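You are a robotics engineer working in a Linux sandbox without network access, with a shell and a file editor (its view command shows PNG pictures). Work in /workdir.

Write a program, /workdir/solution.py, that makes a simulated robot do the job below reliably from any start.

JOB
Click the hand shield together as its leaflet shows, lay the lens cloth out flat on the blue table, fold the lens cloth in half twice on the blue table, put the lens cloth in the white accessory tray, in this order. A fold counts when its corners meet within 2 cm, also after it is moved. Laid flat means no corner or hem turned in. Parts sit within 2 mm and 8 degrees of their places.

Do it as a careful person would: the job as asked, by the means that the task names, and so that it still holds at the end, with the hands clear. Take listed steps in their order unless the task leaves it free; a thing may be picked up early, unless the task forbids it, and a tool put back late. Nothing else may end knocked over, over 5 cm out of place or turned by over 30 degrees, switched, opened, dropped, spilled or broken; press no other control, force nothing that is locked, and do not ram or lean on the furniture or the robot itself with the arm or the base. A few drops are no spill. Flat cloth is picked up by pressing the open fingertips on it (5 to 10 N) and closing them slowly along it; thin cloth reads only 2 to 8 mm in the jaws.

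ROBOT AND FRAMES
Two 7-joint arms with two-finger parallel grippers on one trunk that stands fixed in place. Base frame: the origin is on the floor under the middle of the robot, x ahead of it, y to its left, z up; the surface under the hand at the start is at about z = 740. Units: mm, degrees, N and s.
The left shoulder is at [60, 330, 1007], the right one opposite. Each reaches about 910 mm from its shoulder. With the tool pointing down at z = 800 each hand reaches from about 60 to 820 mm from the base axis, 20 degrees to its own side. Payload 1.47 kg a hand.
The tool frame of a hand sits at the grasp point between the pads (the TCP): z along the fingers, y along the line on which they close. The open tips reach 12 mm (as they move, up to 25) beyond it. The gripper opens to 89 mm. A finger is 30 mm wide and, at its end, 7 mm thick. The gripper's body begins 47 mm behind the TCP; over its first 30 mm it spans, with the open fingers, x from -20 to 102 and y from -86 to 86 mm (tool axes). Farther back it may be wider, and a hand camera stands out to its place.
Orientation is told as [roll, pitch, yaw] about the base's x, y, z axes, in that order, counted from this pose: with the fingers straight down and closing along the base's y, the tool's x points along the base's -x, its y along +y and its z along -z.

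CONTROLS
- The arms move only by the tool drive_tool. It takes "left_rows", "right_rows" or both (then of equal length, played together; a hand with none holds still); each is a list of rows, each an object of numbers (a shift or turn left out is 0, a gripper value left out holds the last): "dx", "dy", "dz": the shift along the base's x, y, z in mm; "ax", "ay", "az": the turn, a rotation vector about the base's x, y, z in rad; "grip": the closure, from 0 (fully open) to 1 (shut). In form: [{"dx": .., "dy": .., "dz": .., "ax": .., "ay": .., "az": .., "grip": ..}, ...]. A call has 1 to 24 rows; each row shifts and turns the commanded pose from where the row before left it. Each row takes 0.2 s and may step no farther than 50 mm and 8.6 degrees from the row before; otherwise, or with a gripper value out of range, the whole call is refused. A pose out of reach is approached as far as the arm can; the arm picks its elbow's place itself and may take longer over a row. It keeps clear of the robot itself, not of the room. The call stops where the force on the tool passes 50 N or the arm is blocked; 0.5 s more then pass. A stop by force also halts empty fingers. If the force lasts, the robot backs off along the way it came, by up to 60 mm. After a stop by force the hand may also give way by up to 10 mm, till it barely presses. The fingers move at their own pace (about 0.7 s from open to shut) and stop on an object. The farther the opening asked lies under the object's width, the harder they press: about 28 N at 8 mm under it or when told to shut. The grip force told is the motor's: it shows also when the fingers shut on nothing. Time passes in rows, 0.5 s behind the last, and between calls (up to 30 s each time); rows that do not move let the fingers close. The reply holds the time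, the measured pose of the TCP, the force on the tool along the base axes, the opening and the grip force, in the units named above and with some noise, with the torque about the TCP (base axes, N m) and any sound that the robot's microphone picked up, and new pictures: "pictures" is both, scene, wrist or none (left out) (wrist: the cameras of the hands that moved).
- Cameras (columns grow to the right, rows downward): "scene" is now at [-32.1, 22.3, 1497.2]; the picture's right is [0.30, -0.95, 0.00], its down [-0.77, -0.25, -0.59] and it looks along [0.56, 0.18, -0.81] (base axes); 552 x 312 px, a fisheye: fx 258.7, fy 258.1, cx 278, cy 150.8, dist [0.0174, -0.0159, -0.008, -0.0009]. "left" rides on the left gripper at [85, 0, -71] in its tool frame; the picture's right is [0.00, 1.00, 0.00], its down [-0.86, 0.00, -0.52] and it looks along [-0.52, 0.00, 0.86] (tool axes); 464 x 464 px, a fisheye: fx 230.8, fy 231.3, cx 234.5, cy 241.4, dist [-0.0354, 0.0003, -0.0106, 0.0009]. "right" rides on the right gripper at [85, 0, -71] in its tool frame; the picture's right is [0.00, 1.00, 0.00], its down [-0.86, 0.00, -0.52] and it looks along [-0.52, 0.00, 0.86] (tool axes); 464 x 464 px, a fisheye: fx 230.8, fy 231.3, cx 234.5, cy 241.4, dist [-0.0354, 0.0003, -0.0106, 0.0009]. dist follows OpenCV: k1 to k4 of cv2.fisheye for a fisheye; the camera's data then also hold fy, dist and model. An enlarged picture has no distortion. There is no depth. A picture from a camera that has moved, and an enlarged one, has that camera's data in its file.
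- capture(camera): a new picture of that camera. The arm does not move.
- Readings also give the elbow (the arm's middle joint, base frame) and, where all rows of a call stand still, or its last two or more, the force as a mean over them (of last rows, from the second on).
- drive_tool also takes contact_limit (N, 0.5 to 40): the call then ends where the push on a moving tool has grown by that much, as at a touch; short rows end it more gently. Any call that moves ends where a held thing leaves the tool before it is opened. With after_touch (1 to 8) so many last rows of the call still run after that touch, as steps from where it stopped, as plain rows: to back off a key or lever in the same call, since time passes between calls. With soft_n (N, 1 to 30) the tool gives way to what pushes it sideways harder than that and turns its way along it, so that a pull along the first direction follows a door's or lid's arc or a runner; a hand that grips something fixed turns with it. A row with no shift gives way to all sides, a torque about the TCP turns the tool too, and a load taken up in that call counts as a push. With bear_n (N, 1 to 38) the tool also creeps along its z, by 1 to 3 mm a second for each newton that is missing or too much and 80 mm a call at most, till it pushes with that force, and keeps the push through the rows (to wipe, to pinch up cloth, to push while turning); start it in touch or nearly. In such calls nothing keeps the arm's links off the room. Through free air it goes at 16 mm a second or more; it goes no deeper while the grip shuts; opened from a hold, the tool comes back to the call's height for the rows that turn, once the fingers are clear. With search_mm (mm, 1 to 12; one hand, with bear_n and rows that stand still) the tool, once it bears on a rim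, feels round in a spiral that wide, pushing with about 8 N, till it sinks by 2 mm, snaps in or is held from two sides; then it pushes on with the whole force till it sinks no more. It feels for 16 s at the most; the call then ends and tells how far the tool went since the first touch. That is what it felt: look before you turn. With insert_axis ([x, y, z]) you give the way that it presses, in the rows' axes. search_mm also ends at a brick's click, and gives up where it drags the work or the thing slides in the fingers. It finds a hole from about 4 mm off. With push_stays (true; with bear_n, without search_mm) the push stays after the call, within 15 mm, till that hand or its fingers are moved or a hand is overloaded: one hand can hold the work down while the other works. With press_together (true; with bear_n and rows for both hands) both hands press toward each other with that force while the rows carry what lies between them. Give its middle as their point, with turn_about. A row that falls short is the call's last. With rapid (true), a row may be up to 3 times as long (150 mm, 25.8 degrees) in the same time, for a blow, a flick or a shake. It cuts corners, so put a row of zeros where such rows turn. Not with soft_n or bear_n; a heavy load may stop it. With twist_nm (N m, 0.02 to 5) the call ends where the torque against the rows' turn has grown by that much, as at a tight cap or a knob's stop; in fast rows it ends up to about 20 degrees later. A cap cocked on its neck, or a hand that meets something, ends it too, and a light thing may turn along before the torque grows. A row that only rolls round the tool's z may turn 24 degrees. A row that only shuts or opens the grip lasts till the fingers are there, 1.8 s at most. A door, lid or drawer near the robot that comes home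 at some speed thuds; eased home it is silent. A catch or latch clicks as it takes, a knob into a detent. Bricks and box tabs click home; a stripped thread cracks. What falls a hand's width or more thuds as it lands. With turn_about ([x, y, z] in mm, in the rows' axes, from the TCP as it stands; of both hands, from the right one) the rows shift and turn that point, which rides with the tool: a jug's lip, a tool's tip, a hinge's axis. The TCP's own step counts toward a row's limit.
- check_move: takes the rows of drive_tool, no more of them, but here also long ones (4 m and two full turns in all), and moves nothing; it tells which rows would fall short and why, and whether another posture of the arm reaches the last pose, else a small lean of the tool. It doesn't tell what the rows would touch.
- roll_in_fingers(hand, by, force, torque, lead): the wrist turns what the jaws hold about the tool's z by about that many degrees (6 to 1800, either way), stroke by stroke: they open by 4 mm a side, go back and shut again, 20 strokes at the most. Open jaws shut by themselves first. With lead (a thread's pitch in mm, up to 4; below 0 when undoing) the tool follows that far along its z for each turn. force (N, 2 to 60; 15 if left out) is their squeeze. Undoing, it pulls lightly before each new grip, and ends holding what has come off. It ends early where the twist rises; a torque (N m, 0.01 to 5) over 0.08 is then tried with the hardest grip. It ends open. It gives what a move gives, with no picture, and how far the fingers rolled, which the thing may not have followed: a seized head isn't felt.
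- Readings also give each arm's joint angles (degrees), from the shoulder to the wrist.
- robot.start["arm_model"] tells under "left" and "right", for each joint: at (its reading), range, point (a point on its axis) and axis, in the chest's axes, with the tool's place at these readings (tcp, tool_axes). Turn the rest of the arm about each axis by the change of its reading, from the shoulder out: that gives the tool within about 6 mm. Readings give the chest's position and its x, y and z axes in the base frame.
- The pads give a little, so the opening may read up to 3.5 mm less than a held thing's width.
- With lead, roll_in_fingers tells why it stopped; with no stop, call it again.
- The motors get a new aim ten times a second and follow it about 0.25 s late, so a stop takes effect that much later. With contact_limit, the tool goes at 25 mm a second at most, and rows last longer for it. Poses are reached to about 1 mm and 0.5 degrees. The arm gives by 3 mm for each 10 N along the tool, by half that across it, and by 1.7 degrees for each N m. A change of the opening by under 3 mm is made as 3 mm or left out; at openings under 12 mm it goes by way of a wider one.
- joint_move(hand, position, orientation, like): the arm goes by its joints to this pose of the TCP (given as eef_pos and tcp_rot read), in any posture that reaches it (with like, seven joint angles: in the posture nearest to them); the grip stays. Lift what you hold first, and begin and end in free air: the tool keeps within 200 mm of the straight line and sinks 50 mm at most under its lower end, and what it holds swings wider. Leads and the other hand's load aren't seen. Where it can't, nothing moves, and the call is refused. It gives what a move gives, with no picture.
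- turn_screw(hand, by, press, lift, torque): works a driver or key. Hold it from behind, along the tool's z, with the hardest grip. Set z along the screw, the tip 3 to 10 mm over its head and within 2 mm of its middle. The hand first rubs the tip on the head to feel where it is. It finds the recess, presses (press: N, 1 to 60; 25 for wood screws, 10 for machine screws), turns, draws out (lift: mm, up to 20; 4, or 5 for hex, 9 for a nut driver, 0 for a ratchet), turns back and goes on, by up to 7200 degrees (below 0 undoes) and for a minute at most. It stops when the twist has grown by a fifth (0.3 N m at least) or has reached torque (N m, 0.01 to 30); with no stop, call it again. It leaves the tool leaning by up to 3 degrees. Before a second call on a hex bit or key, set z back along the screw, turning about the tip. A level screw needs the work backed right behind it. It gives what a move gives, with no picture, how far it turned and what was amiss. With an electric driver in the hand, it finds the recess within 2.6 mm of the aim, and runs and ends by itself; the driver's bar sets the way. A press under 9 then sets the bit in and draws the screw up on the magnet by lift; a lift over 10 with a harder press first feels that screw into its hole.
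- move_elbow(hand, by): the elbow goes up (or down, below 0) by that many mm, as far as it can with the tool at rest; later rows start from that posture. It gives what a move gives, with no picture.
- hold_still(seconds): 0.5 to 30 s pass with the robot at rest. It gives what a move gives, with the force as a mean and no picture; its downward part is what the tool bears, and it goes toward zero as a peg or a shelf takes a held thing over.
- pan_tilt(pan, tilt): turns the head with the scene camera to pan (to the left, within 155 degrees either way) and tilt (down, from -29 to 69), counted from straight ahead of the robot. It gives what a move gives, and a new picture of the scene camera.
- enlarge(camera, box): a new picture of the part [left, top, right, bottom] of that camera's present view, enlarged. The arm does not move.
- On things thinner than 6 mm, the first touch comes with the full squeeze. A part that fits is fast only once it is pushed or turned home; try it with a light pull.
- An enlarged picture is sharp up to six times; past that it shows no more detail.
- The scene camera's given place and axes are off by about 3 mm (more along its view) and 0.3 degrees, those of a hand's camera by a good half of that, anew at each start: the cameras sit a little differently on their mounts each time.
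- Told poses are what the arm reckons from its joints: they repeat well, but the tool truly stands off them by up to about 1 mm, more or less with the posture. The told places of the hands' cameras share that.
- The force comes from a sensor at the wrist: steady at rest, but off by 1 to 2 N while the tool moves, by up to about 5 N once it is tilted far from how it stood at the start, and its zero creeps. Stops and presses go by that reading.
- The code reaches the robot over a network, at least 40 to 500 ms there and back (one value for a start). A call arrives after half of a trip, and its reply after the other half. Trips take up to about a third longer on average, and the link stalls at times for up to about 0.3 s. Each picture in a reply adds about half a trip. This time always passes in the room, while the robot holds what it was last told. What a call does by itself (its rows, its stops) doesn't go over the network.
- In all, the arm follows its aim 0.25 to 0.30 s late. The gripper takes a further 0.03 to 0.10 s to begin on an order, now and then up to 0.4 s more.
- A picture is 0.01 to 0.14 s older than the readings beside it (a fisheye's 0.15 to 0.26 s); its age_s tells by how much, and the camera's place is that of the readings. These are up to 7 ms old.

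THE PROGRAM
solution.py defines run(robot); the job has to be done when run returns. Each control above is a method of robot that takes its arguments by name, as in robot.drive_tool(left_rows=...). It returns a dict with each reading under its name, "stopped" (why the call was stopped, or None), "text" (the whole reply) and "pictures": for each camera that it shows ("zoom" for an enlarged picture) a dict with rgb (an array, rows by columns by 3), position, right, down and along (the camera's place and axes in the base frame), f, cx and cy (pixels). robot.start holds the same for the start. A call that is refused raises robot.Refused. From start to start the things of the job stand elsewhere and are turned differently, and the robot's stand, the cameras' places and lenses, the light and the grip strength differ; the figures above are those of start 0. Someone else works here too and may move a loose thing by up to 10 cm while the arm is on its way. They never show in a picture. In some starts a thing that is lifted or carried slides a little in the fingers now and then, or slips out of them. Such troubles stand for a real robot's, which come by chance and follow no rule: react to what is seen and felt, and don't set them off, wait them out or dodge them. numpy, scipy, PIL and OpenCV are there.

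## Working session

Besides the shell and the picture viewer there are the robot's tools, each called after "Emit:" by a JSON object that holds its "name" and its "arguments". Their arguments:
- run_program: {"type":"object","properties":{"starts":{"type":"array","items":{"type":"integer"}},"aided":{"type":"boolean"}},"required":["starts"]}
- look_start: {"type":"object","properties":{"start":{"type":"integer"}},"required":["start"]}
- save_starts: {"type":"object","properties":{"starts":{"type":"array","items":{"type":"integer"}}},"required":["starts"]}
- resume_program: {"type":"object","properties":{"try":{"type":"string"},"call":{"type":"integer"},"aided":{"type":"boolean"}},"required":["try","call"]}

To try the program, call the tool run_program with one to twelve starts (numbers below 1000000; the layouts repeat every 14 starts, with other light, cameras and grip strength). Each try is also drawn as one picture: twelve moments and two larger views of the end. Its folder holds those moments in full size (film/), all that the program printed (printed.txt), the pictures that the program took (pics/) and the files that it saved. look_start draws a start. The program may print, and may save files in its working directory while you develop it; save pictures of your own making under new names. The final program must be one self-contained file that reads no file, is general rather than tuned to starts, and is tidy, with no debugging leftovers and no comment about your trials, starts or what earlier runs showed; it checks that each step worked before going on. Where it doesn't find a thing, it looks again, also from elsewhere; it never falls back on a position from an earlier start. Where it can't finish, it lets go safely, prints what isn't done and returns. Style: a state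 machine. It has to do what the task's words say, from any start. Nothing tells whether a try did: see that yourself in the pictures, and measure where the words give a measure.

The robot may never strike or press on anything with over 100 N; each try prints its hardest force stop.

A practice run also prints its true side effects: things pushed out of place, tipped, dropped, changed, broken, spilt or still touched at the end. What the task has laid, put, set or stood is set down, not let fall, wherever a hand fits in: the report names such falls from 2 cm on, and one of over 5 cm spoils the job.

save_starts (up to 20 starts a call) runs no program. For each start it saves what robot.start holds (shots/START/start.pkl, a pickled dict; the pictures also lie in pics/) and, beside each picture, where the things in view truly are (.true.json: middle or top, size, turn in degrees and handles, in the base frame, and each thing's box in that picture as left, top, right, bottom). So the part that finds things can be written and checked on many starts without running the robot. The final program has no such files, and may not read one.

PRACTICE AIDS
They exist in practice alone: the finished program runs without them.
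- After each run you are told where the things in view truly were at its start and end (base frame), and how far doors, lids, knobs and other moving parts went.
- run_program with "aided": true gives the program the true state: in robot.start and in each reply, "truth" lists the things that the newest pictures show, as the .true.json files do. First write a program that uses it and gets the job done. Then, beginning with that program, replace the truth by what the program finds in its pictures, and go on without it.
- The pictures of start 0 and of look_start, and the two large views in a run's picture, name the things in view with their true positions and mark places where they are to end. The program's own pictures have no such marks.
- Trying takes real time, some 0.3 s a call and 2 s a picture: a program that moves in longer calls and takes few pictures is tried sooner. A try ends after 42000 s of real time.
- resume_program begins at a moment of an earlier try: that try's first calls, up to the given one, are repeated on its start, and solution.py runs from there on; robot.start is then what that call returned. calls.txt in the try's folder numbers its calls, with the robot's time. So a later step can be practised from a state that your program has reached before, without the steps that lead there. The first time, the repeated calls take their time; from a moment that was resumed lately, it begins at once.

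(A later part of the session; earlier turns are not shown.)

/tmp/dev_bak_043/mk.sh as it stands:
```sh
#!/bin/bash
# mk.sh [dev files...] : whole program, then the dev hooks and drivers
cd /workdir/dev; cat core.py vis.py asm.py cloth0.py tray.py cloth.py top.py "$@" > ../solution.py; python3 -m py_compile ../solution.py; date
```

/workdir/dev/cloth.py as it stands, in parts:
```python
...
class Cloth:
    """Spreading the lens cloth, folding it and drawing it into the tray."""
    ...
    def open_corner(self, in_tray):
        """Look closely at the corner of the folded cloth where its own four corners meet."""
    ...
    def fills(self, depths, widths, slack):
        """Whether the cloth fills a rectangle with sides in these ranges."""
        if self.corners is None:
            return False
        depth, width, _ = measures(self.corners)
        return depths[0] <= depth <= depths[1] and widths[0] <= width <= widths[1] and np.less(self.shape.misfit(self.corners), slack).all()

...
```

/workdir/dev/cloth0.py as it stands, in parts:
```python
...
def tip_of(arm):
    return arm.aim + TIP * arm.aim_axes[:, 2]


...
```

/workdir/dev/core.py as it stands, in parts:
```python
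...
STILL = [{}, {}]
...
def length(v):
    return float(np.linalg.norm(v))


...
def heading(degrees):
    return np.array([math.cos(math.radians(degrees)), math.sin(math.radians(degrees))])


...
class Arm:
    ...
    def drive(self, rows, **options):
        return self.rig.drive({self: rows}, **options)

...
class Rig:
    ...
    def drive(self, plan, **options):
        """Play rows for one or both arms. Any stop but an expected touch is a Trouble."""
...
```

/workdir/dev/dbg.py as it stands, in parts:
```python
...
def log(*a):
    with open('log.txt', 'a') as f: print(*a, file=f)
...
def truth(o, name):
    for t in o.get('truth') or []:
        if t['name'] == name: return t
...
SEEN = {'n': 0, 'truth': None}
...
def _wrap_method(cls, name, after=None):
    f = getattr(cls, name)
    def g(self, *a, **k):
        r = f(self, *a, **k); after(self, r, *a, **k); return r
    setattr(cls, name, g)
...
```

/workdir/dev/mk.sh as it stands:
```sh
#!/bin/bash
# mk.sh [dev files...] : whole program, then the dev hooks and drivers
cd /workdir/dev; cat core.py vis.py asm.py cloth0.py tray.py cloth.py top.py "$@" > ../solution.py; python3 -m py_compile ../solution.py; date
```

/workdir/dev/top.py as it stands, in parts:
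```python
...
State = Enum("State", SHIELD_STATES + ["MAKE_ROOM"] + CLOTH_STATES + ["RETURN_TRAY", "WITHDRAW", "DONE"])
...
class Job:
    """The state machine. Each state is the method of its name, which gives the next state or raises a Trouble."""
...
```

View /workdir/runs/065_start148/film.png

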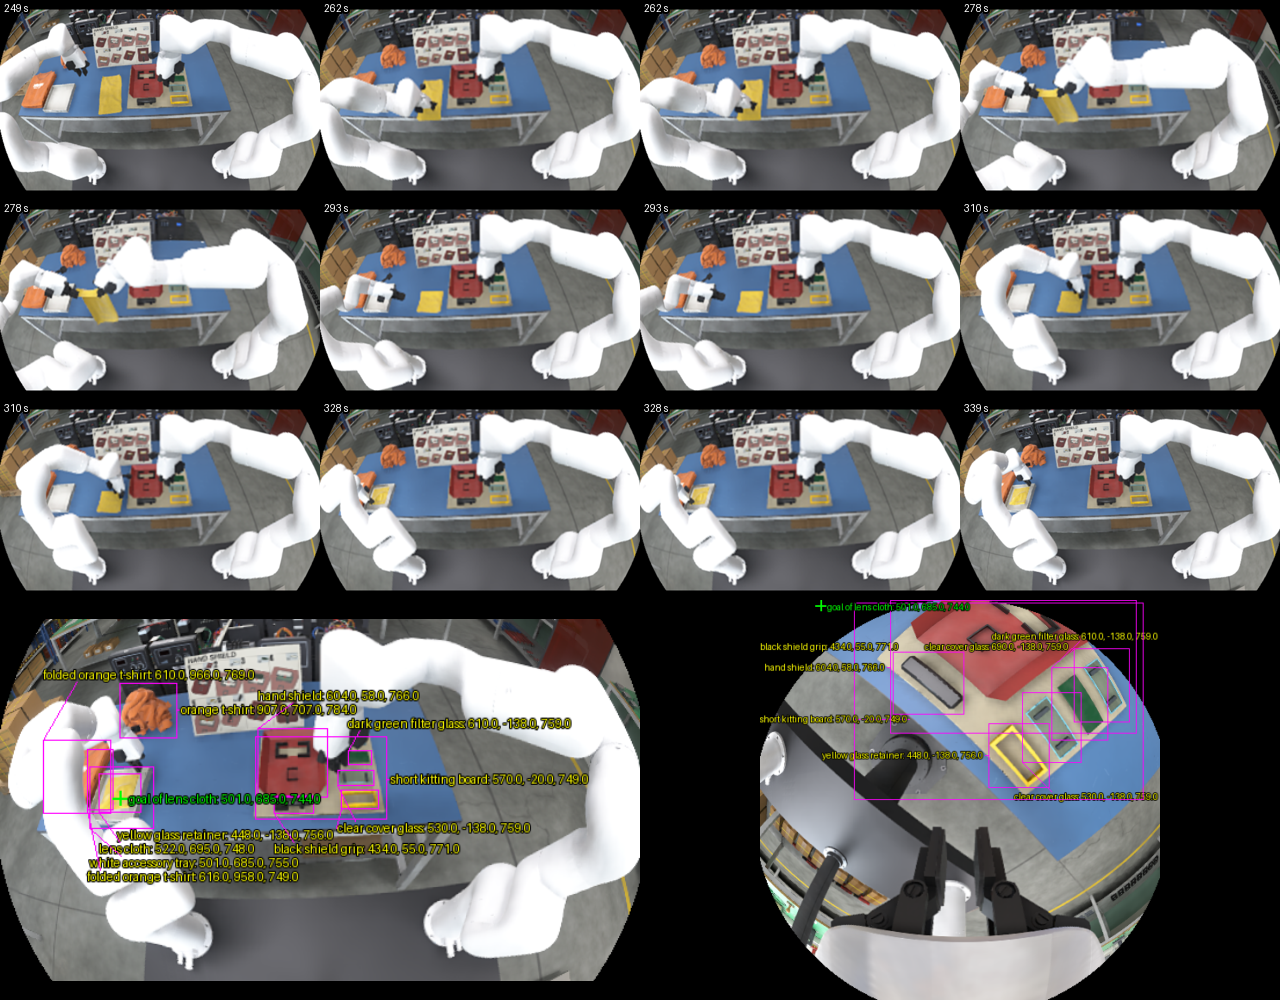

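```bash
cd /workdir/dev; cat > e33.py <<'E'
CAP = 1900
import json
def true_k(rig):
    t = truth(rig.last, 'lens cloth')
    return None if not t else np.array(t['own_corners'], float)
def note_k(job, tag, still=True, **more):
    rig = job.rig
    if still: rig.drive({rig.left: STILL[:1]})
    k = true_k(rig)
    if k is None or not hasattr(job, 'ids'): log('  K', tag, 'unseen'); return
    t = truth(rig.last, 'lens cloth')
    k = k[job.ids] - np.r_[job.cloth.zone.origin, 740]; c = job.cloth.corners
    rec = dict(tag=tag, t=rig.last['t'], pic=SEEN['n'], k=k.tolist(), rect=None if c is None else (c - job.cloth.zone.origin).tolist(), top=t['top_z'] - 740, open=t['lies_open'],
               misfit=None if c is None else [float(m) for m in job.cloth.shape.misfit(c)], w=[a.opening for a in (rig.right, rig.left)],
               tips=[(tip_of(a) - np.r_[job.cloth.zone.origin, 740]).tolist() for a in (rig.right, rig.left)], **more)
    with open('fold.jsonl', 'a') as f: print(json.dumps(rec), file=f)
    log('  K', tag, k.round().astype(int).tolist(), 'all %.0f' % max(length(a - b) for a in k for b in k), more)
    return k
JOB = {}
def _q(self, in_tray=False):
    job = JOB['job']; sides = (132, 158) if in_tray else (136, 161); fills = bool(self.fills(sides, sides, (16, 10, 12))); more = {}
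    if self.fills((120, 175), (120, 175), 30):
        try:
            c = self.open_corner(in_tray); more = dict(scatter=round(float(c.scatter), 1), curl=round(float(c.curl), 1))
        except Trouble as e: more = dict(err=str(e))
    ok = fills and more.get('scatter', 99) < 14
    k = note_k(job, 'stowed' if in_tray else 'packet', fills=fills, ok=ok, **more)
    return ok or (not in_tray and k is not None and self.corners is not None and max(length(a - b) for a in k for b in k) < 28)
Cloth.quartered = _q
_wrap_method(Cloth, 'shift_strip', lambda s, r: note_k(JOB['job'], 'shifted', False))
_wrap_method(Cloth, 'take_strip', lambda s, r: note_k(JOB['job'], 'taken', False))
_wrap_method(Cloth, 'lower_corner', lambda s, r, arm: note_k(JOB['job'], 'lower_' + arm.name, False, seen=(r - s.zone.origin).tolist()))
_slip_off = slip_off
def slip_off(arms):
    note_k(JOB['job'], 'laid', False); _slip_off(arms)
class Trial(Job):
    def fold_once(self):
        rig, cloth = self.rig, self.cloth; JOB['job'] = self
        rig.drive({rig.left: STILL[:1]}); k = true_k(rig)
        if k is not None:
            c = k[:, :2].mean(0)
            self.ids = [int(np.argmax((k[:, :2] - c) @ heading(a))) for a in (-135, 135, -45, 45)]  # top near, top far, low near, low far
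        note_k(self, 'flat', False)
        try: return Job.fold_once(self)
        finally: note_k(self, 'strip', ok=bool(cloth.halved))
    def stow_cloth(self):
        Job.stow_cloth(self)
        return State.JUDGE_CLOTH if self.rig.last['t'] < CAP - 450 else State.RETURN_TRAY
    def spread_cloth(self):
        if self.rig.last['t'] > CAP - 300: return State.RETURN_TRAY
        return Job.spread_cloth(self)
def run(robot):
    global PATIENCE
    PATIENCE = CAP - 130
    Trial(robot).run()
E
./mk.sh dbg.py e33.py; cd /tmp; python3 /workdir/dev/t21.py 1 slide round stow 2>&1 | tail -12 | cut -c1-200
```

```text
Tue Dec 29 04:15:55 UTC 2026
  t107 l [169  48  13] lean 6 margin 63 J[  1  -5  43 -27] gap (130, 3, 5, '[  10 -230  275]')
  t113 l [283 320  34] lean 6 margin 60 J[-6 11 56 54] gap (133, 3, 5, '[  10 -230  275]')
  t116 l [ 89 553  18] lean 6 margin 65 J[-7 14 44 73] gap (300, 1, 5, '[  10 -230  275]')
  t118 l [ 89 553  81] lean 6 margin 76 J[-4  9 52 76] gap (362, 0, 5, '[  10 -230  275]')
  t123 l [ 64 472 226] lean 6 margin 65 J[  2   4  61 -44] gap (351, 1, 3, '[  10 -230  275]')
  t125 l [130 404 103] lean 0 margin 62 J[  3  -1  49 -28] gap (352, 1, 3, '[  10 -230  275]')
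  t126 l [130 404  45] lean 0 margin 61 J[  2  -1  40 -28] gap (356, 0, 5, '[  10 -230  275]')
  t128 l [130 404  13] lean 0 margin 60 J[  1   0  36 -28] gap (355, 0, 5, '[  10 -230  275]')
  t129 l [130 404  13] lean 0 margin 60 J[  0   0  36 -28] gap (355, 0, 5, '[  10 -230  275]')
  t131 l [302 359  13] lean 0 margin 58 J[-1  1 52  1] gap (306, 1, 5, '[  10 -230  275]')
  t132 l [302 359  98] lean 0 margin 55 J[ 0  0 62  1] gap (306, 1, 5, '[  10 -230  275]')
  t134 l [199 420 226] lean 6 margin 62 J[  0   3  64 -29] gap (324, 1, 5, '[  10 -230  275]')
```

Emit:
{"name": "run_program", "arguments": {"starts": [172,173,174,175,176,177,178,179,180,181,182,183], "aided": true}}

```text
start 172: the program ran to its end; ended at 1675 s after 862 calls; force stops 0; side effects: none; picture: runs/066_start172/film.png
truly, at the start (base frame, mm): clear cover glass middle [690.0, -138.0, 759.0], turned -90.0 degrees; dark green filter glass middle [610.0, -138.0, 759.0], turned -90.0 degrees; clear cover glass middle [530.0, -138.0, 759.0], turned -90.0 degrees; yellow glass retainer middle [412.0, -225.0, 753.0], turned 81.0 degrees; black shield grip middle [434.0, 55.0, 771.0], turned 0.0 degrees; lens cloth middle [524.0, 328.0, 759.0], its own corners [[500.0, 421.0, 741.0], [573.0, 345.0, 741.0], [487.0, 219.0, 741.0], [482.0, 248.0, 741.0]], 19% lying open; blue table top [720.0, 340.0, 740.0], turned -90.0 degrees; white accessory tray top [551.0, 582.0, 744.0], turned -72.0 degrees; hand shield middle [604.0, 58.0, 766.0], turned -90.0 degrees; short kitting board middle [570.0, -20.0, 749.0], turned -90.0 degrees
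truly, at the end (base frame, mm): dark green filter glass middle [645.0, 54.0, 763.0], turned -90.0 degrees; clear cover glass middle [645.0, 55.0, 766.0], turned -90.0 degrees; yellow glass retainer middle [644.0, 55.0, 774.0], turned 90.0 degrees; black shield grip middle [509.0, 55.0, 774.0], turned -90.0 degrees; lens cloth middle [558.0, 340.0, 743.0], its own corners [[603.0, 465.0, 741.0], [415.0, 426.0, 744.0], [427.0, 195.0, 748.0], [660.0, 203.0, 741.0]], 77% lying open; blue table top [720.0, 340.0, 740.0], turned -90.0 degrees; white accessory tray top [550.0, 584.0, 744.0], turned -72.0 degrees; white accessory tray middle [550.0, 584.0, 755.0], turned -72.0 degrees
SPREAD_CLOTH: more than one corner trails
SPREAD_CLOTH: more than one corner trails
SPREAD_CLOTH: the cloth is still doubled
SPREAD_CLOTH: the corner lies too close to the other hand
SPREAD_CLOTH: more than one corner trails
Not done: lay the lens cloth out flat; fold it in half; fold it in half again; put it in the tray

start 173: the program ran to its end; ended at 1656 s after 978 calls; force stops 0; side effects: none; picture: runs/066_start173/film.png
truly, at the start (base frame, mm): clear cover glass middle [690.0, -138.0, 759.0], turned -90.0 degrees; dark green filter glass middle [610.0, -138.0, 759.0], turned -90.0 degrees; clear cover glass middle [530.0, -138.0, 759.0], turned -90.0 degrees; yellow glass retainer middle [419.0, -192.0, 756.0], turned 33.0 degrees; black shield grip middle [434.0, 55.0, 771.0], turned 0.0 degrees; lens cloth middle [566.0, 354.0, 757.0], its own corners [[563.0, 451.0, 741.0], [623.0, 362.0, 742.0], [509.0, 255.0, 741.0], [557.0, 278.0, 760.0]], 20% lying open; blue table top [720.0, 340.0, 740.0], turned -90.0 degrees; white accessory tray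 top [503.0, 583.0, 744.0], turned -95.0 degrees; short kitting board middle [570.0, -20.0, 749.0], turned -90.0 degrees; hand shield middle [604.0, 58.0, 766.0], turned -90.0 degrees
truly, at the end (base frame, mm): dark green filter glass middle [646.0, 59.0, 763.0], turned -90.0 degrees; yellow glass retainer middle [645.0, 58.0, 774.0], turned 90.0 degrees; black shield grip middle [510.0, 59.0, 774.0], turned -91.0 degrees; lens cloth middle [605.0, 341.0, 746.0], its own corners [[645.0, 189.0, 746.0], [500.0, 221.0, 741.0], [510.0, 469.0, 741.0], [662.0, 478.0, 747.0]], 48% lying open; blue table top [720.0, 340.0, 740.0], turned -90.0 degrees; white accessory tray top [503.0, 583.0, 744.0], turned -95.0 degrees; white accessory tray middle [503.0, 583.0, 755.0], turned -95.0 degrees
LINE_UP: stopped in row 8 (right hand): the held thing left the tool; the commanded pose is now the measured one
FIND_PART: the black grip is not in sight
LINE_UP: the black grip does not go in
LINE_UP: the black grip does not go in
LINE_UP: the black grip does not go in
SPREAD_CLOTH: more than one corner trails
SPREAD_CLOTH: more than one corner trails
SPREAD_CLOTH: more than one corner trails
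SPREAD_CLOTH: more than one corner trails
FOLD_ONCE: the fingers have not caught the cloth
Not done: lay the lens cloth out flat; fold it in half; fold it in half again; put it in the tray

start 174: the program ran to its end; ended at 1619 s after 853 calls; force stops 0; side effects: none; picture: runs/066_start174/film.png
truly, at the start (base frame, mm): clear cover glass middle [640.0, 12.0, 759.0], turned -90.0 degrees; dark green filter glass middle [560.0, 12.0, 759.0], turned -90.0 degrees; clear cover glass middle [480.0, 12.0, 759.0], turned -90.0 degrees; yellow glass retainer middle [393.0, -8.0, 756.0], turned -116.0 degrees; black shield grip middle [384.0, 205.0, 771.0], turned 0.0 degrees; lens cloth middle [473.0, 495.0, 757.0], its own corners [[466.0, 591.0, 741.0], [524.0, 494.0, 741.0], [419.0, 395.0, 741.0], [456.0, 423.0, 752.0]], 17% lying open; blue table top [670.0, 490.0, 740.0], turned -90.0 degrees; white accessory tray top [501.0, 779.0, 744.0], turned -111.0 degrees; hand shield middle [554.0, 208.0, 766.0], turned -90.0 degrees; short kitting board middle [520.0, 130.0, 749.0], turned -90.0 degrees; shield leaflet middle [817.0, 389.0, 873.0], turned -90.0 degrees; white accessory tray middle [501.0, 779.0, 755.0], turned -111.0 degrees
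truly, at the end (base frame, mm): dark green filter glass middle [594.0, 212.0, 763.0], turned -90.0 degrees; yellow glass retainer middle [594.0, 212.0, 774.0], turned -90.0 degrees; black shield grip middle [459.0, 212.0, 774.0], turned -90.0 degrees; lens cloth middle [523.0, 780.0, 748.0], its own corners [[572.0, 688.0, 750.0], [570.0, 699.0, 755.0], [579.0, 700.0, 752.0], [578.0, 695.0, 752.0]], 26% lying open; blue table top [670.0, 490.0, 740.0], turned -90.0 degrees; white accessory tray top [501.0, 780.0, 744.0], turned -111.0 degrees; hand shield middle [548.0, 212.0, 766.0], turned -90.0 degrees; white accessory tray middle [501.0, 780.0, 755.0], turned -111.0 degrees
LINE_UP: the black grip does not go in
SPREAD_CLOTH: no corner trails within reach
SPREAD_CLOTH: no corner trails within reach
STOW_CLOTH: the cloth does not lie folded in the tray
SPREAD_CLOTH: the fingers have not caught the cloth
SPREAD_CLOTH: no corner trails within reach
The job is done.

start 175: the program ran to its end; ended at 1794 s after 993 calls; force stops 0; side effects: none; picture: runs/066_start175/film.png
truly, at the start (base frame, mm): clear cover glass middle [690.0, -188.0, 759.0], turned -90.0 degrees; dark green filter glass middle [610.0, -188.0, 759.0], turned -90.0 degrees; clear cover glass middle [530.0, -188.0, 759.0], turned -90.0 degrees; yellow glass retainer middle [446.0, -244.0, 756.0], turned 113.0 degrees; black shield grip middle [434.0, 5.0, 771.0], turned 0.0 degrees; lens cloth middle [575.0, 262.0, 760.0], its own corners [[566.0, 359.0, 741.0], [634.0, 281.0, 743.0], [538.0, 159.0, 741.0], [574.0, 181.0, 760.0]], 19% lying open; blue table top [720.0, 290.0, 740.0], turned -90.0 degrees; white accessory tray top [634.0, 535.0, 744.0],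 turned -92.0 degrees; short kitting board middle [570.0, -70.0, 749.0], turned -90.0 degrees; hand shield middle [604.0, 8.0, 766.0], turned -90.0 degrees
truly, at the end (base frame, mm): dark green filter glass middle [645.0, 7.0, 763.0], turned -91.0 degrees; clear cover glass middle [645.0, 7.0, 766.0], turned -91.0 degrees; yellow glass retainer middle [644.0, 7.0, 774.0], turned 90.0 degrees; black shield grip middle [509.0, 8.0, 774.0], turned -91.0 degrees; lens cloth middle [532.0, 295.0, 742.0], its own corners [[674.0, 148.0, 742.0], [385.0, 158.0, 741.0], [384.0, 390.0, 746.0], [655.0, 426.0, 741.0]], 85% lying open; blue table top [720.0, 290.0, 740.0], turned -90.0 degrees; white accessory tray top [632.0, 537.0, 744.0], turned -91.0 degrees; white accessory tray middle [632.0, 537.0, 755.0], turned -91.0 degrees
SPREAD_CLOTH: more than one corner trails
STOW_CLOTH: the cloth does not lie folded in the tray
SPREAD_CLOTH: more than one corner trails
SPREAD_CLOTH: the cloth is still doubled
SPREAD_CLOTH: the corner lies too close to the other hand
SPREAD_CLOTH: the corner lies too close to the other hand
Not done: lay the lens cloth out flat; fold it in half; fold it in half again; put it in the tray

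start 176: the program ran to its end; ended at 1515 s after 873 calls; force stops 0; side effects: none; picture: runs/066_start176/film.png
truly, at the start (base frame, mm): clear cover glass middle [690.0, -138.0, 759.0], turned -90.0 degrees; dark green filter glass middle [610.0, -138.0, 759.0], turned -90.0 degrees; clear cover glass middle [530.0, -138.0, 759.0], turned -90.0 degrees; yellow glass retainer middle [448.0, -138.0, 756.0], turned -90.0 degrees; black shield grip middle [434.0, 55.0, 771.0], turned 0.0 degrees; lens cloth middle [574.0, 271.0, 760.0], its own corners [[549.0, 383.0, 741.0], [624.0, 298.0, 742.0], [525.0, 169.0, 755.0], [575.0, 186.0, 791.0]], 21% lying open; blue table top [720.0, 340.0, 740.0], turned -90.0 degrees; white accessory tray top [552.0, 615.0, 744.0], turned -71.0 degrees; short kitting board middle [570.0, -20.0, 749.0], turned -90.0 degrees; hand shield middle [604.0, 58.0, 766.0], turned -90.0 degrees
truly, at the end (base frame, mm): dark green filter glass middle [645.0, 57.0, 763.0], turned -90.0 degrees; clear cover glass middle [645.0, 57.0, 766.0], turned -90.0 degrees; yellow glass retainer middle [645.0, 57.0, 774.0], turned -90.0 degrees; black shield grip middle [510.0, 57.0, 774.0], turned -90.0 degrees; lens cloth middle [566.0, 622.0, 748.0], its own corners [[659.0, 579.0, 748.0], [658.0, 583.0, 754.0], [659.0, 588.0, 753.0], [650.0, 585.0, 753.0]], 26% lying open; blue table top [720.0, 340.0, 740.0], turned -90.0 degrees; white accessory tray top [552.0, 615.0, 744.0], turned -71.0 degrees; white accessory tray middle [552.0, 615.0, 755.0], turned -71.0 degrees
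SPREAD_CLOTH: the cloth is still doubled
SPREAD_CLOTH: more than one corner trails
STOW_CLOTH: the cloth does not lie folded in the tray
SPREAD_CLOTH: more than one corner trails
SPREAD_CLOTH: more than one corner trails
SPREAD_CLOTH: more than one corner trails
The job is done.

start 177: the program ran to its end; ended at 1756 s after 1002 calls; force stops 0; side effects: none; picture: runs/066_start177/film.png
truly, at the start (base frame, mm): clear cover glass middle [640.0, 12.0, 759.0], turned -90.0 degrees; dark green filter glass middle [560.0, 12.0, 759.0], turned -90.0 degrees; clear cover glass middle [480.0, 12.0, 759.0], turned -90.0 degrees; yellow glass retainer middle [398.0, 12.0, 756.0], turned -90.0 degrees; black shield grip middle [384.0, 205.0, 771.0], turned 0.0 degrees; lens cloth middle [533.0, 503.0, 761.0], its own corners [[516.0, 611.0, 741.0], [579.0, 518.0, 742.0], [475.0, 407.0, 741.0], [559.0, 428.0, 747.0]], 20% lying open; blue table top [670.0, 490.0, 740.0], turned -90.0 degrees; white accessory tray top [500.0, 758.0, 744.0], turned -89.0 degrees; short kitting board middle [520.0, 130.0, 749.0], turned -90.0 degrees; hand shield middle [554.0, 208.0, 766.0], turned -90.0 degrees; white accessory tray middle [500.0, 758.0, 755.0], turned -89.0 degrees; shield leaflet middle [845.0, 477.0, 873.0], turned -97.0 degrees
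truly, at the end (base frame, mm): dark green filter glass middle [595.0, 208.0, 763.0], turned -91.0 degrees; clear cover glass middle [595.0, 207.0, 766.0], turned -91.0 degrees; yellow glass retainer middle [595.0, 208.0, 774.0], turned -91.0 degrees; black shield grip middle [460.0, 210.0, 774.0], turned -91.0 degrees; lens cloth middle [519.0, 752.0, 748.0], its own corners [[595.0, 675.0, 748.0], [583.0, 690.0, 755.0], [591.0, 692.0, 750.0], [597.0, 684.0, 746.0]], 27% lying open; blue table top [670.0, 490.0, 740.0], turned -90.0 degrees; white accessory tray top [500.0, 758.0, 744.0], turned -89.0 degrees; white accessory tray middle [500.0, 758.0, 755.0], turned -89.0 degrees; hand shield middle [548.0, 208.0, 766.0], turned -91.0 degrees
SPREAD_CLOTH: no corner trails within reach
SPREAD_CLOTH: the cloth is still doubled
SPREAD_CLOTH: no corner trails within reach
SPREAD_CLOTH: the cloth is still doubled
STOW_CLOTH: the cloth does not lie folded in the tray
STOW_CLOTH: the cloth does not lie folded in the tray
Not done: lay the lens cloth out flat; fold it in half; fold it in half again; put it in the tray

start 178: the program ran to its end; ended at 1635 s after 870 calls; force stops 0; side effects: none; picture: runs/066_start178/film.png
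truly, at the start (base frame, mm): clear cover glass middle [640.0, 12.0, 759.0], turned -90.0 degrees; dark green filter glass middle [560.0, 12.0, 759.0], turned -90.0 degrees; clear cover glass middle [480.0, 12.0, 759.0], turned -90.0 degrees; yellow glass retainer middle [355.0, -69.0, 753.0], turned 83.0 degrees; black shield grip middle [374.0, 258.0, 764.0], turned 21.0 degrees; lens cloth middle [520.0, 543.0, 760.0], its own corners [[517.0, 641.0, 741.0], [579.0, 552.0, 741.0], [447.0, 447.0, 742.0], [474.0, 462.0, 744.0]], 26% lying open; blue table top [670.0, 490.0, 740.0], turned -90.0 degrees; white accessory tray top [512.0, 785.0, 744.0], turned -105.0 degrees; short kitting board middle [520.0, 130.0, 749.0], turned -90.0 degrees; hand shield middle [554.0, 208.0, 766.0], turned -90.0 degrees; shield leaflet middle [803.0, 402.0, 873.0], turned -91.0 degrees
truly, at the end (base frame, mm): dark green filter glass middle [594.0, 208.0, 763.0], turned -90.0 degrees; clear cover glass middle [593.0, 208.0, 766.0], turned -90.0 degrees; yellow glass retainer middle [594.0, 208.0, 774.0], turned 89.0 degrees; black shield grip middle [459.0, 209.0, 774.0], turned -90.0 degrees; lens cloth middle [593.0, 426.0, 749.0], its own corners [[650.0, 323.0, 744.0], [584.0, 351.0, 752.0], [561.0, 336.0, 741.0], [512.0, 361.0, 741.0]], 31% lying open; blue table top [670.0, 490.0, 740.0], turned -90.0 degrees; white accessory tray top [510.0, 787.0, 744.0], turned -105.0 degrees; hand shield middle [547.0, 208.0, 766.0], turned -90.0 degrees; white accessory tray middle [510.0, 787.0, 755.0], turned -105.0 degrees
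SPREAD_CLOTH: the cloth is still doubled
TURN_CLOTH: stopped in row 3 (right hand): the held thing left the tool; the commanded pose is now the measured one
SPREAD_CLOTH: stopped in row 5 (left hand): the arm was blocked (arm near the other arm); the commanded pose is now the measured one
STOW_CLOTH: the cloth does not lie folded in the tray
SPREAD_CLOTH: no corner trails within reach
SPREAD_CLOTH: no corner trails within reach
SPREAD_CLOTH: no corner trails within reach
Not done: lay the lens cloth out flat; fold it in half; fold it in half again; put it in the tray

start 179: the program ran to its end; ended at 1852 s after 1056 calls; force stops 0; side effects: none; picture: runs/066_start179/film.png
truly, at the start (base frame, mm): clear cover glass middle [690.0, -188.0, 759.0], turned -90.0 degrees; dark green filter glass middle [610.0, -188.0, 759.0], turned -90.0 degrees; clear cover glass middle [530.0, -188.0, 759.0], turned -90.0 degrees; yellow glass retainer middle [419.0, -261.0, 755.0], turned -126.0 degrees; black shield grip middle [434.0, 5.0, 771.0], turned 0.0 degrees; lens cloth middle [609.0, 289.0, 760.0], its own corners [[601.0, 386.0, 741.0], [653.0, 289.0, 742.0], [552.0, 202.0, 742.0], [566.0, 228.0, 778.0]], 18% lying open; blue table top [720.0, 290.0, 740.0], turned -90.0 degrees; white accessory tray top [596.0, 521.0, 744.0], turned -103.0 degrees; hand shield middle [604.0, 8.0, 766.0], turned -90.0 degrees; short kitting board middle [570.0, -70.0, 749.0], turned -90.0 degrees
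truly, at the end (base frame, mm): dark green filter glass middle [644.0, 5.0, 763.0], turned -90.0 degrees; clear cover glass middle [644.0, 5.0, 766.0], turned -90.0 degrees; yellow glass retainer middle [644.0, 5.0, 774.0], turned -89.0 degrees; black shield grip middle [509.0, 5.0, 774.0], turned -91.0 degrees; lens cloth middle [590.0, 511.0, 750.0], its own corners [[653.0, 437.0, 745.0], [649.0, 434.0, 746.0], [657.0, 433.0, 752.0], [641.0, 424.0, 745.0]], 24% lying open; blue table top [720.0, 290.0, 740.0], turned -90.0 degrees; white accessory tray top [595.0, 522.0, 744.0], turned -103.0 degrees; white accessory tray middle [595.0, 522.0, 755.0], turned -103.0 degrees
FIND_PART: the black grip is not in sight
SPREAD_CLOTH: more than one corner trails
SPREAD_CLOTH: more than one corner trails
SPREAD_CLOTH: the corner lies too close to the other hand
STOW_CLOTH: the cloth does not lie folded in the tray
SPREAD_CLOTH: the fingers have not caught the cloth
SPREAD_CLOTH: the fingers have not caught the cloth
SPREAD_CLOTH: no corner trails within reach
SPREAD_CLOTH: no corner trails within reach
FOLD_AGAIN: the quarters do not lie on each other
SPREAD_CLOTH: more than one corner trails
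STOW_CLOTH: the cloth does not lie folded in the tray
Not done: lay the lens cloth out flat; fold it in half; fold it in half again; put it in the tray

start 180: the program ran to its end; ended at 1831 s after 1091 calls; force stops 0; side effects: none; picture: runs/066_start180/film.png
truly, at the start (base frame, mm): clear cover glass middle [690.0, -138.0, 759.0], turned -90.0 degrees; dark green filter glass middle [610.0, -138.0, 759.0], turned -90.0 degrees; clear cover glass middle [530.0, -138.0, 759.0], turned -90.0 degrees; yellow glass retainer middle [420.0, -153.0, 756.0], turned -108.0 degrees; black shield grip middle [434.0, 55.0, 771.0], turned 0.0 degrees; lens cloth middle [629.0, 331.0, 759.0], its own corners [[616.0, 428.0, 741.0], [681.0, 346.0, 741.0], [592.0, 220.0, 741.0], [623.0, 248.0, 761.0]], 20% lying open; blue table top [720.0, 340.0, 740.0], turned -90.0 degrees; white accessory tray top [534.0, 590.0, 744.0], turned -108.0 degrees; hand shield middle [604.0, 58.0, 766.0], turned -90.0 degrees; short kitting board middle [570.0, -20.0, 749.0], turned -90.0 degrees
truly, at the end (base frame, mm): dark green filter glass middle [646.0, 59.0, 763.0], turned -89.0 degrees; clear cover glass middle [646.0, 59.0, 766.0], turned -89.0 degrees; yellow glass retainer middle [645.0, 58.0, 774.0], turned -89.0 degrees; black shield grip middle [510.0, 56.0, 774.0], turned -89.0 degrees; lens cloth middle [545.0, 587.0, 747.0], its own corners [[580.0, 499.0, 748.0], [569.0, 487.0, 751.0], [567.0, 485.0, 749.0], [574.0, 504.0, 758.0]], 27% lying open; blue table top [720.0, 340.0, 740.0], turned -90.0 degrees; white accessory tray top [534.0, 589.0, 744.0], turned -108.0 degrees; white accessory tray middle [534.0, 589.0, 755.0], turned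 -108.0 degrees
TURN_CLOTH: stopped in row 8 (left hand): the held thing left the tool; the commanded pose is now the measured one
SPREAD_CLOTH: no corner trails within reach
SPREAD_CLOTH: no corner trails within reach
SPREAD_CLOTH: the fingers have not caught the cloth
STOW_CLOTH: the cloth does not lie folded in the tray
Not done: lay the lens cloth out flat; fold it in half; fold it in half again; put it in the tray

start 181: the program ran to its end; ended at 1802 s after 1074 calls; force stops 0; side effects: none; picture: runs/066_start181/film.png
truly, at the start (base frame, mm): clear cover glass middle [690.0, -138.0, 759.0], turned -90.0 degrees; dark green filter glass middle [610.0, -138.0, 759.0], turned -90.0 degrees; clear cover glass middle [530.0, -138.0, 759.0], turned -90.0 degrees; yellow glass retainer middle [422.0, -146.0, 756.0], turned -136.0 degrees; black shield grip middle [434.0, 55.0, 771.0], turned 0.0 degrees; lens cloth middle [532.0, 305.0, 760.0], its own corners [[493.0, 398.0, 741.0], [575.0, 319.0, 742.0], [505.0, 193.0, 741.0], [496.0, 227.0, 747.0]], 17% lying open; blue table top [720.0, 340.0, 740.0], turned -90.0 degrees; white accessory tray top [532.0, 567.0, 744.0], turned -91.0 degrees; hand shield middle [604.0, 58.0, 766.0], turned -90.0 degrees; short kitting board middle [570.0, -20.0, 749.0], turned -90.0 degrees; white accessory tray middle [532.0, 567.0, 755.0], turned -91.0 degrees
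truly, at the end (base frame, mm): dark green filter glass middle [644.0, 57.0, 763.0], turned -90.0 degrees; clear cover glass middle [644.0, 56.0, 766.0], turned -90.0 degrees; yellow glass retainer middle [645.0, 57.0, 774.0], turned -90.0 degrees; black shield grip middle [510.0, 56.0, 774.0], turned -90.0 degrees; lens cloth middle [547.0, 565.0, 748.0], its own corners [[616.0, 493.0, 753.0], [615.0, 489.0, 746.0], [615.0, 485.0, 745.0], [602.0, 494.0, 751.0]], 25% lying open; blue table top [720.0, 340.0, 740.0], turned -90.0 degrees; white accessory tray top [532.0, 568.0, 744.0], turned -90.0 degrees; white accessory tray middle [532.0, 568.0, 755.0], turned -90.0 degrees
SPREAD_CLOTH: the cloth is still doubled
SPREAD_CLOTH: more than one corner trails
STOW_CLOTH: the cloth does not lie folded in the tray
SPREAD_CLOTH: the corner lies too close to the other hand
SPREAD_CLOTH: no corner trails within reach
SPREAD_CLOTH: the corner lies too close to the other hand
SPREAD_CLOTH: no corner trails within reach
STOW_CLOTH: the cloth does not lie folded in the tray
Not done: lay the lens cloth out flat; fold it in half; fold it in half again; put it in the tray

start 182: the program ran to its end; ended at 1640 s after 888 calls; force stops 0; side effects: none; picture: runs/066_start182/film.png
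truly, at the start (base frame, mm): clear cover glass middle [640.0, 12.0, 759.0], turned -90.0 degrees; dark green filter glass middle [560.0, 12.0, 759.0], turned -90.0 degrees; clear cover glass middle [480.0, 12.0, 759.0], turned -90.0 degrees; yellow glass retainer middle [360.0, -14.0, 756.0], turned 65.0 degrees; black shield grip middle [346.0, 214.0, 762.0], turned 180.0 degrees; lens cloth middle [489.0, 511.0, 760.0], its own corners [[486.0, 614.0, 741.0], [547.0, 531.0, 741.0], [427.0, 400.0, 741.0], [446.0, 423.0, 780.0]], 22% lying open; blue table top [670.0, 490.0, 740.0], turned -90.0 degrees; white accessory tray top [519.0, 743.0, 744.0], turned -71.0 degrees; hand shield middle [554.0, 208.0, 766.0], turned -90.0 degrees; short kitting board middle [520.0, 130.0, 749.0], turned -90.0 degrees; shield leaflet middle [833.0, 427.0, 873.0], turned -97.0 degrees
truly, at the end (base frame, mm): dark green filter glass middle [594.0, 208.0, 763.0], turned -89.0 degrees; clear cover glass middle [594.0, 209.0, 766.0], turned -89.0 degrees; yellow glass retainer middle [594.0, 208.0, 774.0], turned 90.0 degrees; black shield grip middle [459.0, 207.0, 774.0], turned -89.0 degrees; lens cloth middle [527.0, 750.0, 749.0], its own corners [[617.0, 709.0, 748.0], [611.0, 701.0, 752.0], [616.0, 701.0, 750.0], [618.0, 719.0, 745.0]], 25% lying open; blue table top [670.0, 490.0, 740.0], turned -90.0 degrees; white accessory tray top [517.0, 746.0, 744.0], turned -71.0 degrees; white accessory tray middle [517.0, 746.0, 755.0], turned -71.0 degrees; hand shield middle [547.0, 208.0, 766.0], turned -89.0 degrees
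FIND_PART: the black grip is not in sight
SPREAD_CLOTH: the fingers have not caught the corner
STOW_CLOTH: the cloth does not lie folded in the tray
SPREAD_CLOTH: the cloth has slipped from the fingers
SPREAD_CLOTH: no corner trails within reach
STOW_CLOTH: the cloth does not lie folded in the tray
Not done: lay the lens cloth out flat; fold it in half; fold it in half again; put it in the tray

start 183: the program ran to its end; ended at 1797 s after 897 calls; force stops 0; side effects: none; picture: runs/066_start183/film.png
truly, at the start (base frame, mm): clear cover glass middle [690.0, -138.0, 759.0], turned -90.0 degrees; dark green filter glass middle [610.0, -138.0, 759.0], turned -90.0 degrees; clear cover glass middle [530.0, -138.0, 759.0], turned -90.0 degrees; yellow glass retainer middle [432.0, -171.0, 756.0], turned -151.0 degrees; black shield grip middle [434.0, 55.0, 771.0], turned 0.0 degrees; lens cloth middle [617.0, 288.0, 759.0], its own corners [[638.0, 390.0, 741.0], [673.0, 302.0, 743.0], [537.0, 215.0, 741.0], [530.0, 226.0, 741.0]], 24% lying open; blue table top [720.0, 340.0, 740.0], turned -90.0 degrees; white accessory tray top [570.0, 580.0, 744.0], turned -77.0 degrees; short kitting board middle [570.0, -20.0, 749.0], turned -90.0 degrees; hand shield middle [604.0, 58.0, 766.0], turned -90.0 degrees
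truly, at the end (base frame, mm): dark green filter glass middle [646.0, 56.0, 763.0], turned -91.0 degrees; clear cover glass middle [646.0, 56.0, 766.0], turned -91.0 degrees; yellow glass retainer middle [647.0, 56.0, 774.0], turned -90.0 degrees; black shield grip middle [512.0, 58.0, 774.0], turned -91.0 degrees; lens cloth middle [536.0, 347.0, 743.0], its own corners [[684.0, 209.0, 745.0], [641.0, 471.0, 749.0], [399.0, 486.0, 741.0], [393.0, 198.0, 741.0]], 88% lying open; blue table top [720.0, 340.0, 740.0], turned -90.0 degrees; white accessory tray top [568.0, 581.0, 744.0], turned -77.0 degrees; white accessory tray middle [568.0, 581.0, 755.0], turned -77.0 degrees
FIND_PART: the black grip is not in sight
SPREAD_CLOTH: more than one corner trails
SPREAD_CLOTH: the fingers have not caught the cloth
SPREAD_CLOTH: the cloth is still doubled
Not done: lay the lens cloth out flat; fold it in half; fold it in half again; put it in the tray
```

```bash
cd /workdir; cat > dev/v70.py <<'E'
import json, glob, sys, numpy as np
run = sys.argv[1]; tags = sys.argv[2].split(',') if len(sys.argv) > 2 else None
L = np.linalg.norm
def sz(r):
    if r['rect'] is None: return 'norect'
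    c = np.array(r['rect']); return '%3.0fx%3.0f/%3.0f mis %s' % (L(c[3]-c[0]), L(c[1]-c[0]), np.degrees(np.arctan2(*(c[3]-c[0])[::-1])), np.round(r['misfit']).astype(int).tolist())
for f in sorted(glob.glob(f'/workdir/runs/{run}_start*/fold.jsonl')):
    s = f.split('start')[1].split('/')[0]
    for l in open(f):
        r = json.loads(l); k = np.array(r['k'])
        if tags and r['tag'] not in tags: continue
        al = max(L(a-b) for a in k for b in k); al2 = max(L((a-b)[:2]) for a in k for b in k)
        ex = {x: r[x] for x in ('ok','fills','scatter','curl','err') if x in r}
        if 'seen' in r: ex['seen'] = np.round(r['seen']).tolist()
        t = r['tag']
        print(s, 't%4.0f p%03d %-7s' % (r['t'], r['pic'], t), str(k.round().astype(int).tolist()).replace(', ', ','), ('all %2.0f/%2.0f' % (al, al2) if t in ('packet','stowed','laid') else 'pairs %2.0f %2.0f' % (L(k[0]-k[2]), L(k[1]-k[3]))), sz(r) if t in ('flat','strip','packet','stowed','taken') else '', r['w'] if t in ('taken','laid') else '', str(ex).replace("'", ''))
E
python3 dev/v70.py 066 strip,packet,stowed
```

```text
173 t1084 p105 strip   [[0,175,6],[288,211,7],[0,174,2],[292,210,7]] pairs  4  4 295x149/  7 mis [6, 4, 5]  {ok: True}
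173 t1132 p111 packet  [[-1,178,14],[11,176,1],[-4,178,5],[7,178,1]] all 18/15 150x150/  0 mis [3, 3, 10]  {ok: True, fills: True, scatter: 3.3, curl: 1.3}
173 t1165 p113 stowed  [[203,443,16],[204,439,5],[210,443,12],[207,439,7]] all 12/ 7 149x147/  4 mis [7, 4, 5]  {ok: True, fills: True, scatter: 2.7, curl: 1.1}
173 t1618 p158 strip   [[36,43,1],[36,334,1],[284,32,6],[292,326,8]] pairs 248 256 296x293/  0 mis [5, 1, 3]  {ok: False}
174 t 573 p052 strip   [[3,174,9],[290,206,17],[1,169,4],[292,208,1]] pairs  7 16 298x148/  7 mis [10, 2, 4]  {ok: True}
174 t 626 p058 packet  [[17,179,10],[25,181,1],[16,175,2],[19,169,1]] all 14/13 151x153/  1 mis [3, 1, 6]  {ok: True, fills: True, scatter: 8.3, curl: 0.0}
174 t 665 p060 stowed  [[222,463,14],[225,448,5],[227,464,9],[230,457,6]] all 18/16 151x150/  2 mis [6, 4, 9]  {ok: False, fills: True, scatter: 19.8, curl: 0.0}
174 t1497 p121 strip   [[-1,176,6],[289,213,1],[-7,170,1],[286,211,1]] pairs 10  4 296x148/  8 mis [5, 5, 6]  {ok: True}
174 t1556 p127 packet  [[11,191,11],[18,189,4],[4,185,2],[13,178,3]] all 15/15 151x152/ -1 mis [3, 3, 7]  {ok: True, fills: True, scatter: 11.5, curl: 0.0}
174 t1597 p129 stowed  [[223,461,15],[229,451,10],[230,465,12],[232,459,12]] all 14/14 150x147/  3 mis [6, 4, 9]  {ok: True, fills: True, scatter: 10.7, curl: 0.4}
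175 t 723 p063 strip   [[1,177,4],[294,209,1],[5,176,1],[299,198,3]] pairs  5 12 301x147/  6 mis [9, 2, 4]  {ok: True}
175 t 784 p069 packet  [[22,197,13],[24,188,1],[21,193,7],[18,178,1]] all 23/19 150x154/ -6 mis [4, 1, 6]  {ok: False, fills: True, scatter: 16.8, curl: 1.2}
175 t 826 p071 stowed  [[211,437,11],[220,447,5],[221,451,13],[223,457,6]] all 24/23 149x152/  1 mis [9, 5, 4]  {ok: False, fills: True, scatter: 22.7, curl: 0.0}
176 t 399 p042 strip   [[3,176,5],[291,209,12],[-9,173,2],[285,211,1]] pairs 13 13 300x147/  7 mis [8, 3, 8]  {ok: True}
176 t 451 p048 packet  [[31,195,5],[30,187,1],[23,191,1],[28,181,1]] all 15/14 151x152/ -4 mis [5, 1, 4]  {ok: True, fills: True, scatter: 9.9, curl: 0.0}
176 t 484 p050 stowed  [[207,446,9],[215,450,6],[215,449,7],[217,455,6]] all 14/13 146x146/  5 mis [9, 9, 7]  {ok: True, fills: True, scatter: 9.8, curl: 0.0}
176 t 933 p092 strip   [[-1,177,1],[291,209,3],[5,175,1],[297,197,7]] pairs  6 14 297x149/  6 mis [9, 2, 3]  {ok: True}
176 t 986 p098 packet  [[16,198,2],[24,198,1],[17,196,1],[19,192,1]] all  8/ 8 146x151/ -8 mis [3, 2, 16]  {ok: False, fills: False, scatter: 0.0, curl: 0.0}
176 t1020 p099 stowed  [[198,434,5],[211,443,5],[213,451,10],[215,448,5]] all 23/23 119x140/  1 mis [61, 48, 20]  {ok: False, fills: False}
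176 t1410 p130 strip   [[-3,173,6],[286,211,3],[-8,167,1],[286,206,1]] pairs  9  5 296x149/  7 mis [4, 2, 9]  {ok: True}
176 t1461 p136 packet  [[19,185,13],[26,183,5],[15,182,7],[24,177,6]] all 12/11 150x152/ -3 mis [2, 2, 7]  {ok: True, fills: True, scatter: 7.2, curl: 0.0}
176 t1496 p138 stowed  [[213,453,13],[219,444,8],[222,453,13],[220,449,14]] all 12/11 149x149/ -1 mis [8, 5, 5]  {ok: True, fills: True, scatter: 10.9, curl: 0.2}
177 t 411 p042 strip   [[-1,174,6],[291,210,8],[-1,167,6],[291,209,1]] pairs  7  7 298x149/  7 mis [3, 2, 4]  {ok: True}
177 t 462 p048 packet  [[13,189,7],[26,185,1],[13,185,7],[13,171,1]] all 19/19 150x154/ -2 mis [3, 2, 6]  {ok: True, fills: True, scatter: 0.0, curl: 0.0}
177 t 496 p050 stowed  [[194,439,7],[193,445,5],[202,444,9],[205,461,5]] all 25/25 151x150/ -2 mis [9, 9, 5]  {ok: True, fills: True, scatter: 9.9, curl: 0.0}
177 t 853 p082 strip   [[-3,175,4],[287,207,1],[0,173,3],[295,202,1]] pairs  4  9 298x146/  6 mis [5, 1, 7]  {ok: True}
177 t 911 p088 packet  [[23,176,11],[32,179,1],[24,175,6],[24,171,5]] all 14/11 149x152/ -0 mis [5, 1, 5]  {ok: True, fills: True, scatter: 9.4, curl: 0.0}
177 t 948 p090 stowed  [[198,437,13],[201,436,5],[207,441,9],[206,440,8]] all 11/10 147x146/  0 mis [7, 3, 5]  {ok: True, fills: True, scatter: 10.4, curl: 0.0}
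177 t1343 p125 strip   [[2,175,4],[294,210,1],[-4,169,1],[289,210,1]] pairs  9  5 300x148/  7 mis [6, 2, 3]  {ok: True}
177 t1390 p131 packet  [[34,193,13],[34,191,4],[28,193,8],[33,185,5]] all 11/ 9 151x152/ -5 mis [2, 2, 4]  {ok: True, fills: True, scatter: 7.0, curl: 0.0}
177 t1426 p133 stowed  [[226,472,16],[235,457,18],[235,471,24],[235,463,21]] all 18/17 152x150/  9 mis [7, 3, 8]  {ok: False, fills: True, scatter: 20.7, curl: 0.0}
177 t1638 p152 strip   [[0,175,7],[292,212,1],[-4,169,1],[288,209,1]] pairs  9  5 298x149/  7 mis [3, 3, 4]  {ok: True}
177 t1692 p158 packet  [[23,188,16],[29,187,3],[24,189,5],[25,176,1]] all 19/13 150x152/ -3 mis [5, 1, 4]  {ok: True, fills: True, scatter: 0.9, curl: 0.4}
177 t1730 p160 stowed  [[211,444,15],[223,429,8],[219,445,10],[226,438,6]] all 20/19 153x148/ -1 mis [7, 4, 9]  {ok: False, fills: True, scatter: 24.4, curl: 0.0}
178 t1396 p113 strip   [[5,170,2],[291,214,5],[-5,172,1],[288,206,1]] pairs 10  9 299x149/  7 mis [6, 3, 3]  {ok: True}
178 t1448 p119 packet  [[25,187,8],[25,185,1],[15,185,5],[26,177,4]] all 14/14 150x151/ -2 mis [4, 2, 5]  {ok: True, fills: True, scatter: 11.5, curl: 0.0}
178 t1487 p121 stowed  [[208,460,14],[218,462,5],[219,462,15],[216,467,13]] all 14/11 145x147/  6 mis [8, 7, 7]  {ok: False, fills: True, scatter: 15.9, curl: 0.0}
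179 t 666 p070 strip   [[-6,167,7],[287,208,1],[2,172,2],[294,200,10]] pairs 11 14 300x149/  6 mis [13, 9, 10]  {ok: True}
179 t 716 p076 packet  [[14,206,11],[28,200,8],[18,206,8],[14,191,1]] all 18/17 151x152/ -6 mis [4, 2, 8]  {ok: True, fills: True, scatter: 11.5, curl: 0.0}
179 t 749 p078 stowed  [[205,439,12],[205,447,10],[212,451,11],[215,459,5]] all 23/22 153x154/  4 mis [9, 5, 4]  {ok: False, fills: True, scatter: 21.6, curl: 0.0}
179 t1167 p107 strip   [[-5,153,13],[278,207,21],[-10,173,5],[270,203,11]] pairs 22 13 295x145/  7 mis [6, 6, 10]  {ok: True}
179 t1221 p113 packet  [[36,144,16],[10,123,1],[4,164,10],[32,161,1]] all 44/44 152x173/  5 mis [10, 4, 6]  {ok: False, fills: False, scatter: 0.0, curl: 0.0}
179 t1740 p156 strip   [[-4,176,7],[285,209,13],[2,176,1],[296,201,6]] pairs  8 15 298x148/  6 mis [12, 2, 8]  {ok: True}
179 t1791 p162 packet  [[11,176,12],[21,171,1],[15,173,2],[14,158,1]] all 21/18 148x152/  0 mis [4, 2, 5]  {ok: True, fills: True, scatter: 0.0, curl: 0.0}
179 t1829 p164 stowed  [[212,440,12],[199,428,5],[204,439,6],[207,442,5]] all 19/18 141x147/  5 mis [11, 6, 8]  {ok: False, fills: True, scatter: 18.0, curl: 0.0}
180 t1723 p154 strip   [[-1,171,5],[286,212,1],[-2,169,1],[290,208,1]] pairs  5  6 295x151/  7 mis [8, 4, 4]  {ok: True}
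180 t1774 p160 packet  [[14,179,12],[24,187,3],[16,178,1],[22,183,4]] all 16/13 148x152/ -2 mis [6, 1, 4]  {ok: True, fills: True, scatter: 13.0, curl: 0.0}
180 t1811 p162 stowed  [[193,443,18],[192,423,9],[200,439,8],[194,425,11]] all 22/20 150x149/-13 mis [7, 3, 8]  {ok: False, fills: True, scatter: 34.5, curl: 0.0}
181 t 962 p091 strip   [[1,175,4],[293,212,1],[-2,175,2],[291,208,1]] pairs  4  4 297x148/  7 mis [3, 2, 4]  {ok: True}
181 t1010 p097 packet  [[15,166,7],[26,178,4],[15,166,6],[26,172,9]] all 17/16 150x153/  1 mis [8, 1, 5]  {ok: False, fills: True, scatter: 17.4, curl: 0.0}
181 t1041 p099 stowed  [[194,439,11],[195,421,10],[201,440,10],[196,426,15]] all 20/20 150x150/ -9 mis [8, 3, 9]  {ok: False, fills: True, scatter: 18.2, curl: 0.0}
181 t1698 p154 strip   [[3,177,1],[298,207,6],[1,170,4],[288,208,5]] pairs  8 10 298x148/  7 mis [4, 2, 3]  {ok: True}
181 t1749 p160 packet  [[26,192,4],[29,188,1],[22,187,4],[30,183,3]] all 10/10 148x151/ -3 mis [3, 2, 7]  {ok: True, fills: True, scatter: 6.9, curl: 0.0}
181 t1782 p162 stowed  [[200,439,10],[212,429,5],[213,438,13],[212,434,6]] all 16/16 149x145/ -5 mis [7, 4, 4]  {ok: False, fills: True, scatter: 20.0, curl: 0.0}
182 t 626 p061 strip   [[0,175,2],[290,211,2],[-4,171,1],[286,210,1]] pairs  6  4 298x147/  7 mis [11, 3, 3]  {ok: True}
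182 t 677 p067 packet  [[17,188,8],[22,186,5],[10,181,4],[17,175,3]] all 14/13 151x152/ -2 mis [4, 1, 9]  {ok: True, fills: True, scatter: 10.1, curl: 0.0}
182 t 982 p089 strip   [[3,172,6],[288,211,5],[-4,174,1],[290,211,5]] pairs  9  2 295x147/  7 mis [5, 2, 5]  {ok: True}
182 t1072 p097 packet  [[31,181,13],[30,184,1],[25,184,8],[29,181,1]] all 12/ 7 150x148/ -1 mis [3, 2, 5]  {ok: True, fills: True, scatter: 9.1, curl: 3.6}
182 t1108 p099 stowed  [[190,433,16],[197,438,5],[199,436,10],[199,439,6]] all 15/11 149x150/  0 mis [8, 5, 4]  {ok: True, fills: True, scatter: 11.6, curl: 2.8}
182 t1522 p132 strip   [[2,174,6],[297,204,1],[-7,169,1],[284,206,1]] pairs 11 13 301x145/  8 mis [12, 7, 7]  {ok: True}
182 t1573 p138 packet  [[32,191,13],[27,186,7],[21,184,5],[19,170,1]] all 27/25 153x151/ -2 mis [4, 3, 3]  {ok: False, fills: True, scatter: 23.4, curl: 0.0}
182 t1610 p140 stowed  [[201,442,12],[206,439,10],[210,447,8],[214,456,5]] all 20/19 147x146/ -3 mis [9, 7, 5]  {ok: False, fills: True, scatter: 19.3, curl: 0.0}
183 t1086 p089 strip   [[0,174,8],[286,212,5],[-2,174,1],[293,209,5]] pairs  7  8 298x149/  7 mis [4, 2, 4]  {ok: True}
183 t1149 p095 packet  [[20,193,13],[31,196,1],[18,192,4],[29,196,1]] all 17/14 149x154/ -5 mis [5, 1, 5]  {ok: True, fills: True, scatter: 11.4, curl: 0.0}
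183 t1188 p097 stowed  [[201,446,16],[205,443,5],[211,450,8],[207,443,5]] all 13/11 147x145/  5 mis [7, 6, 5]  {ok: True, fills: True, scatter: 13.2, curl: 0.0}
```

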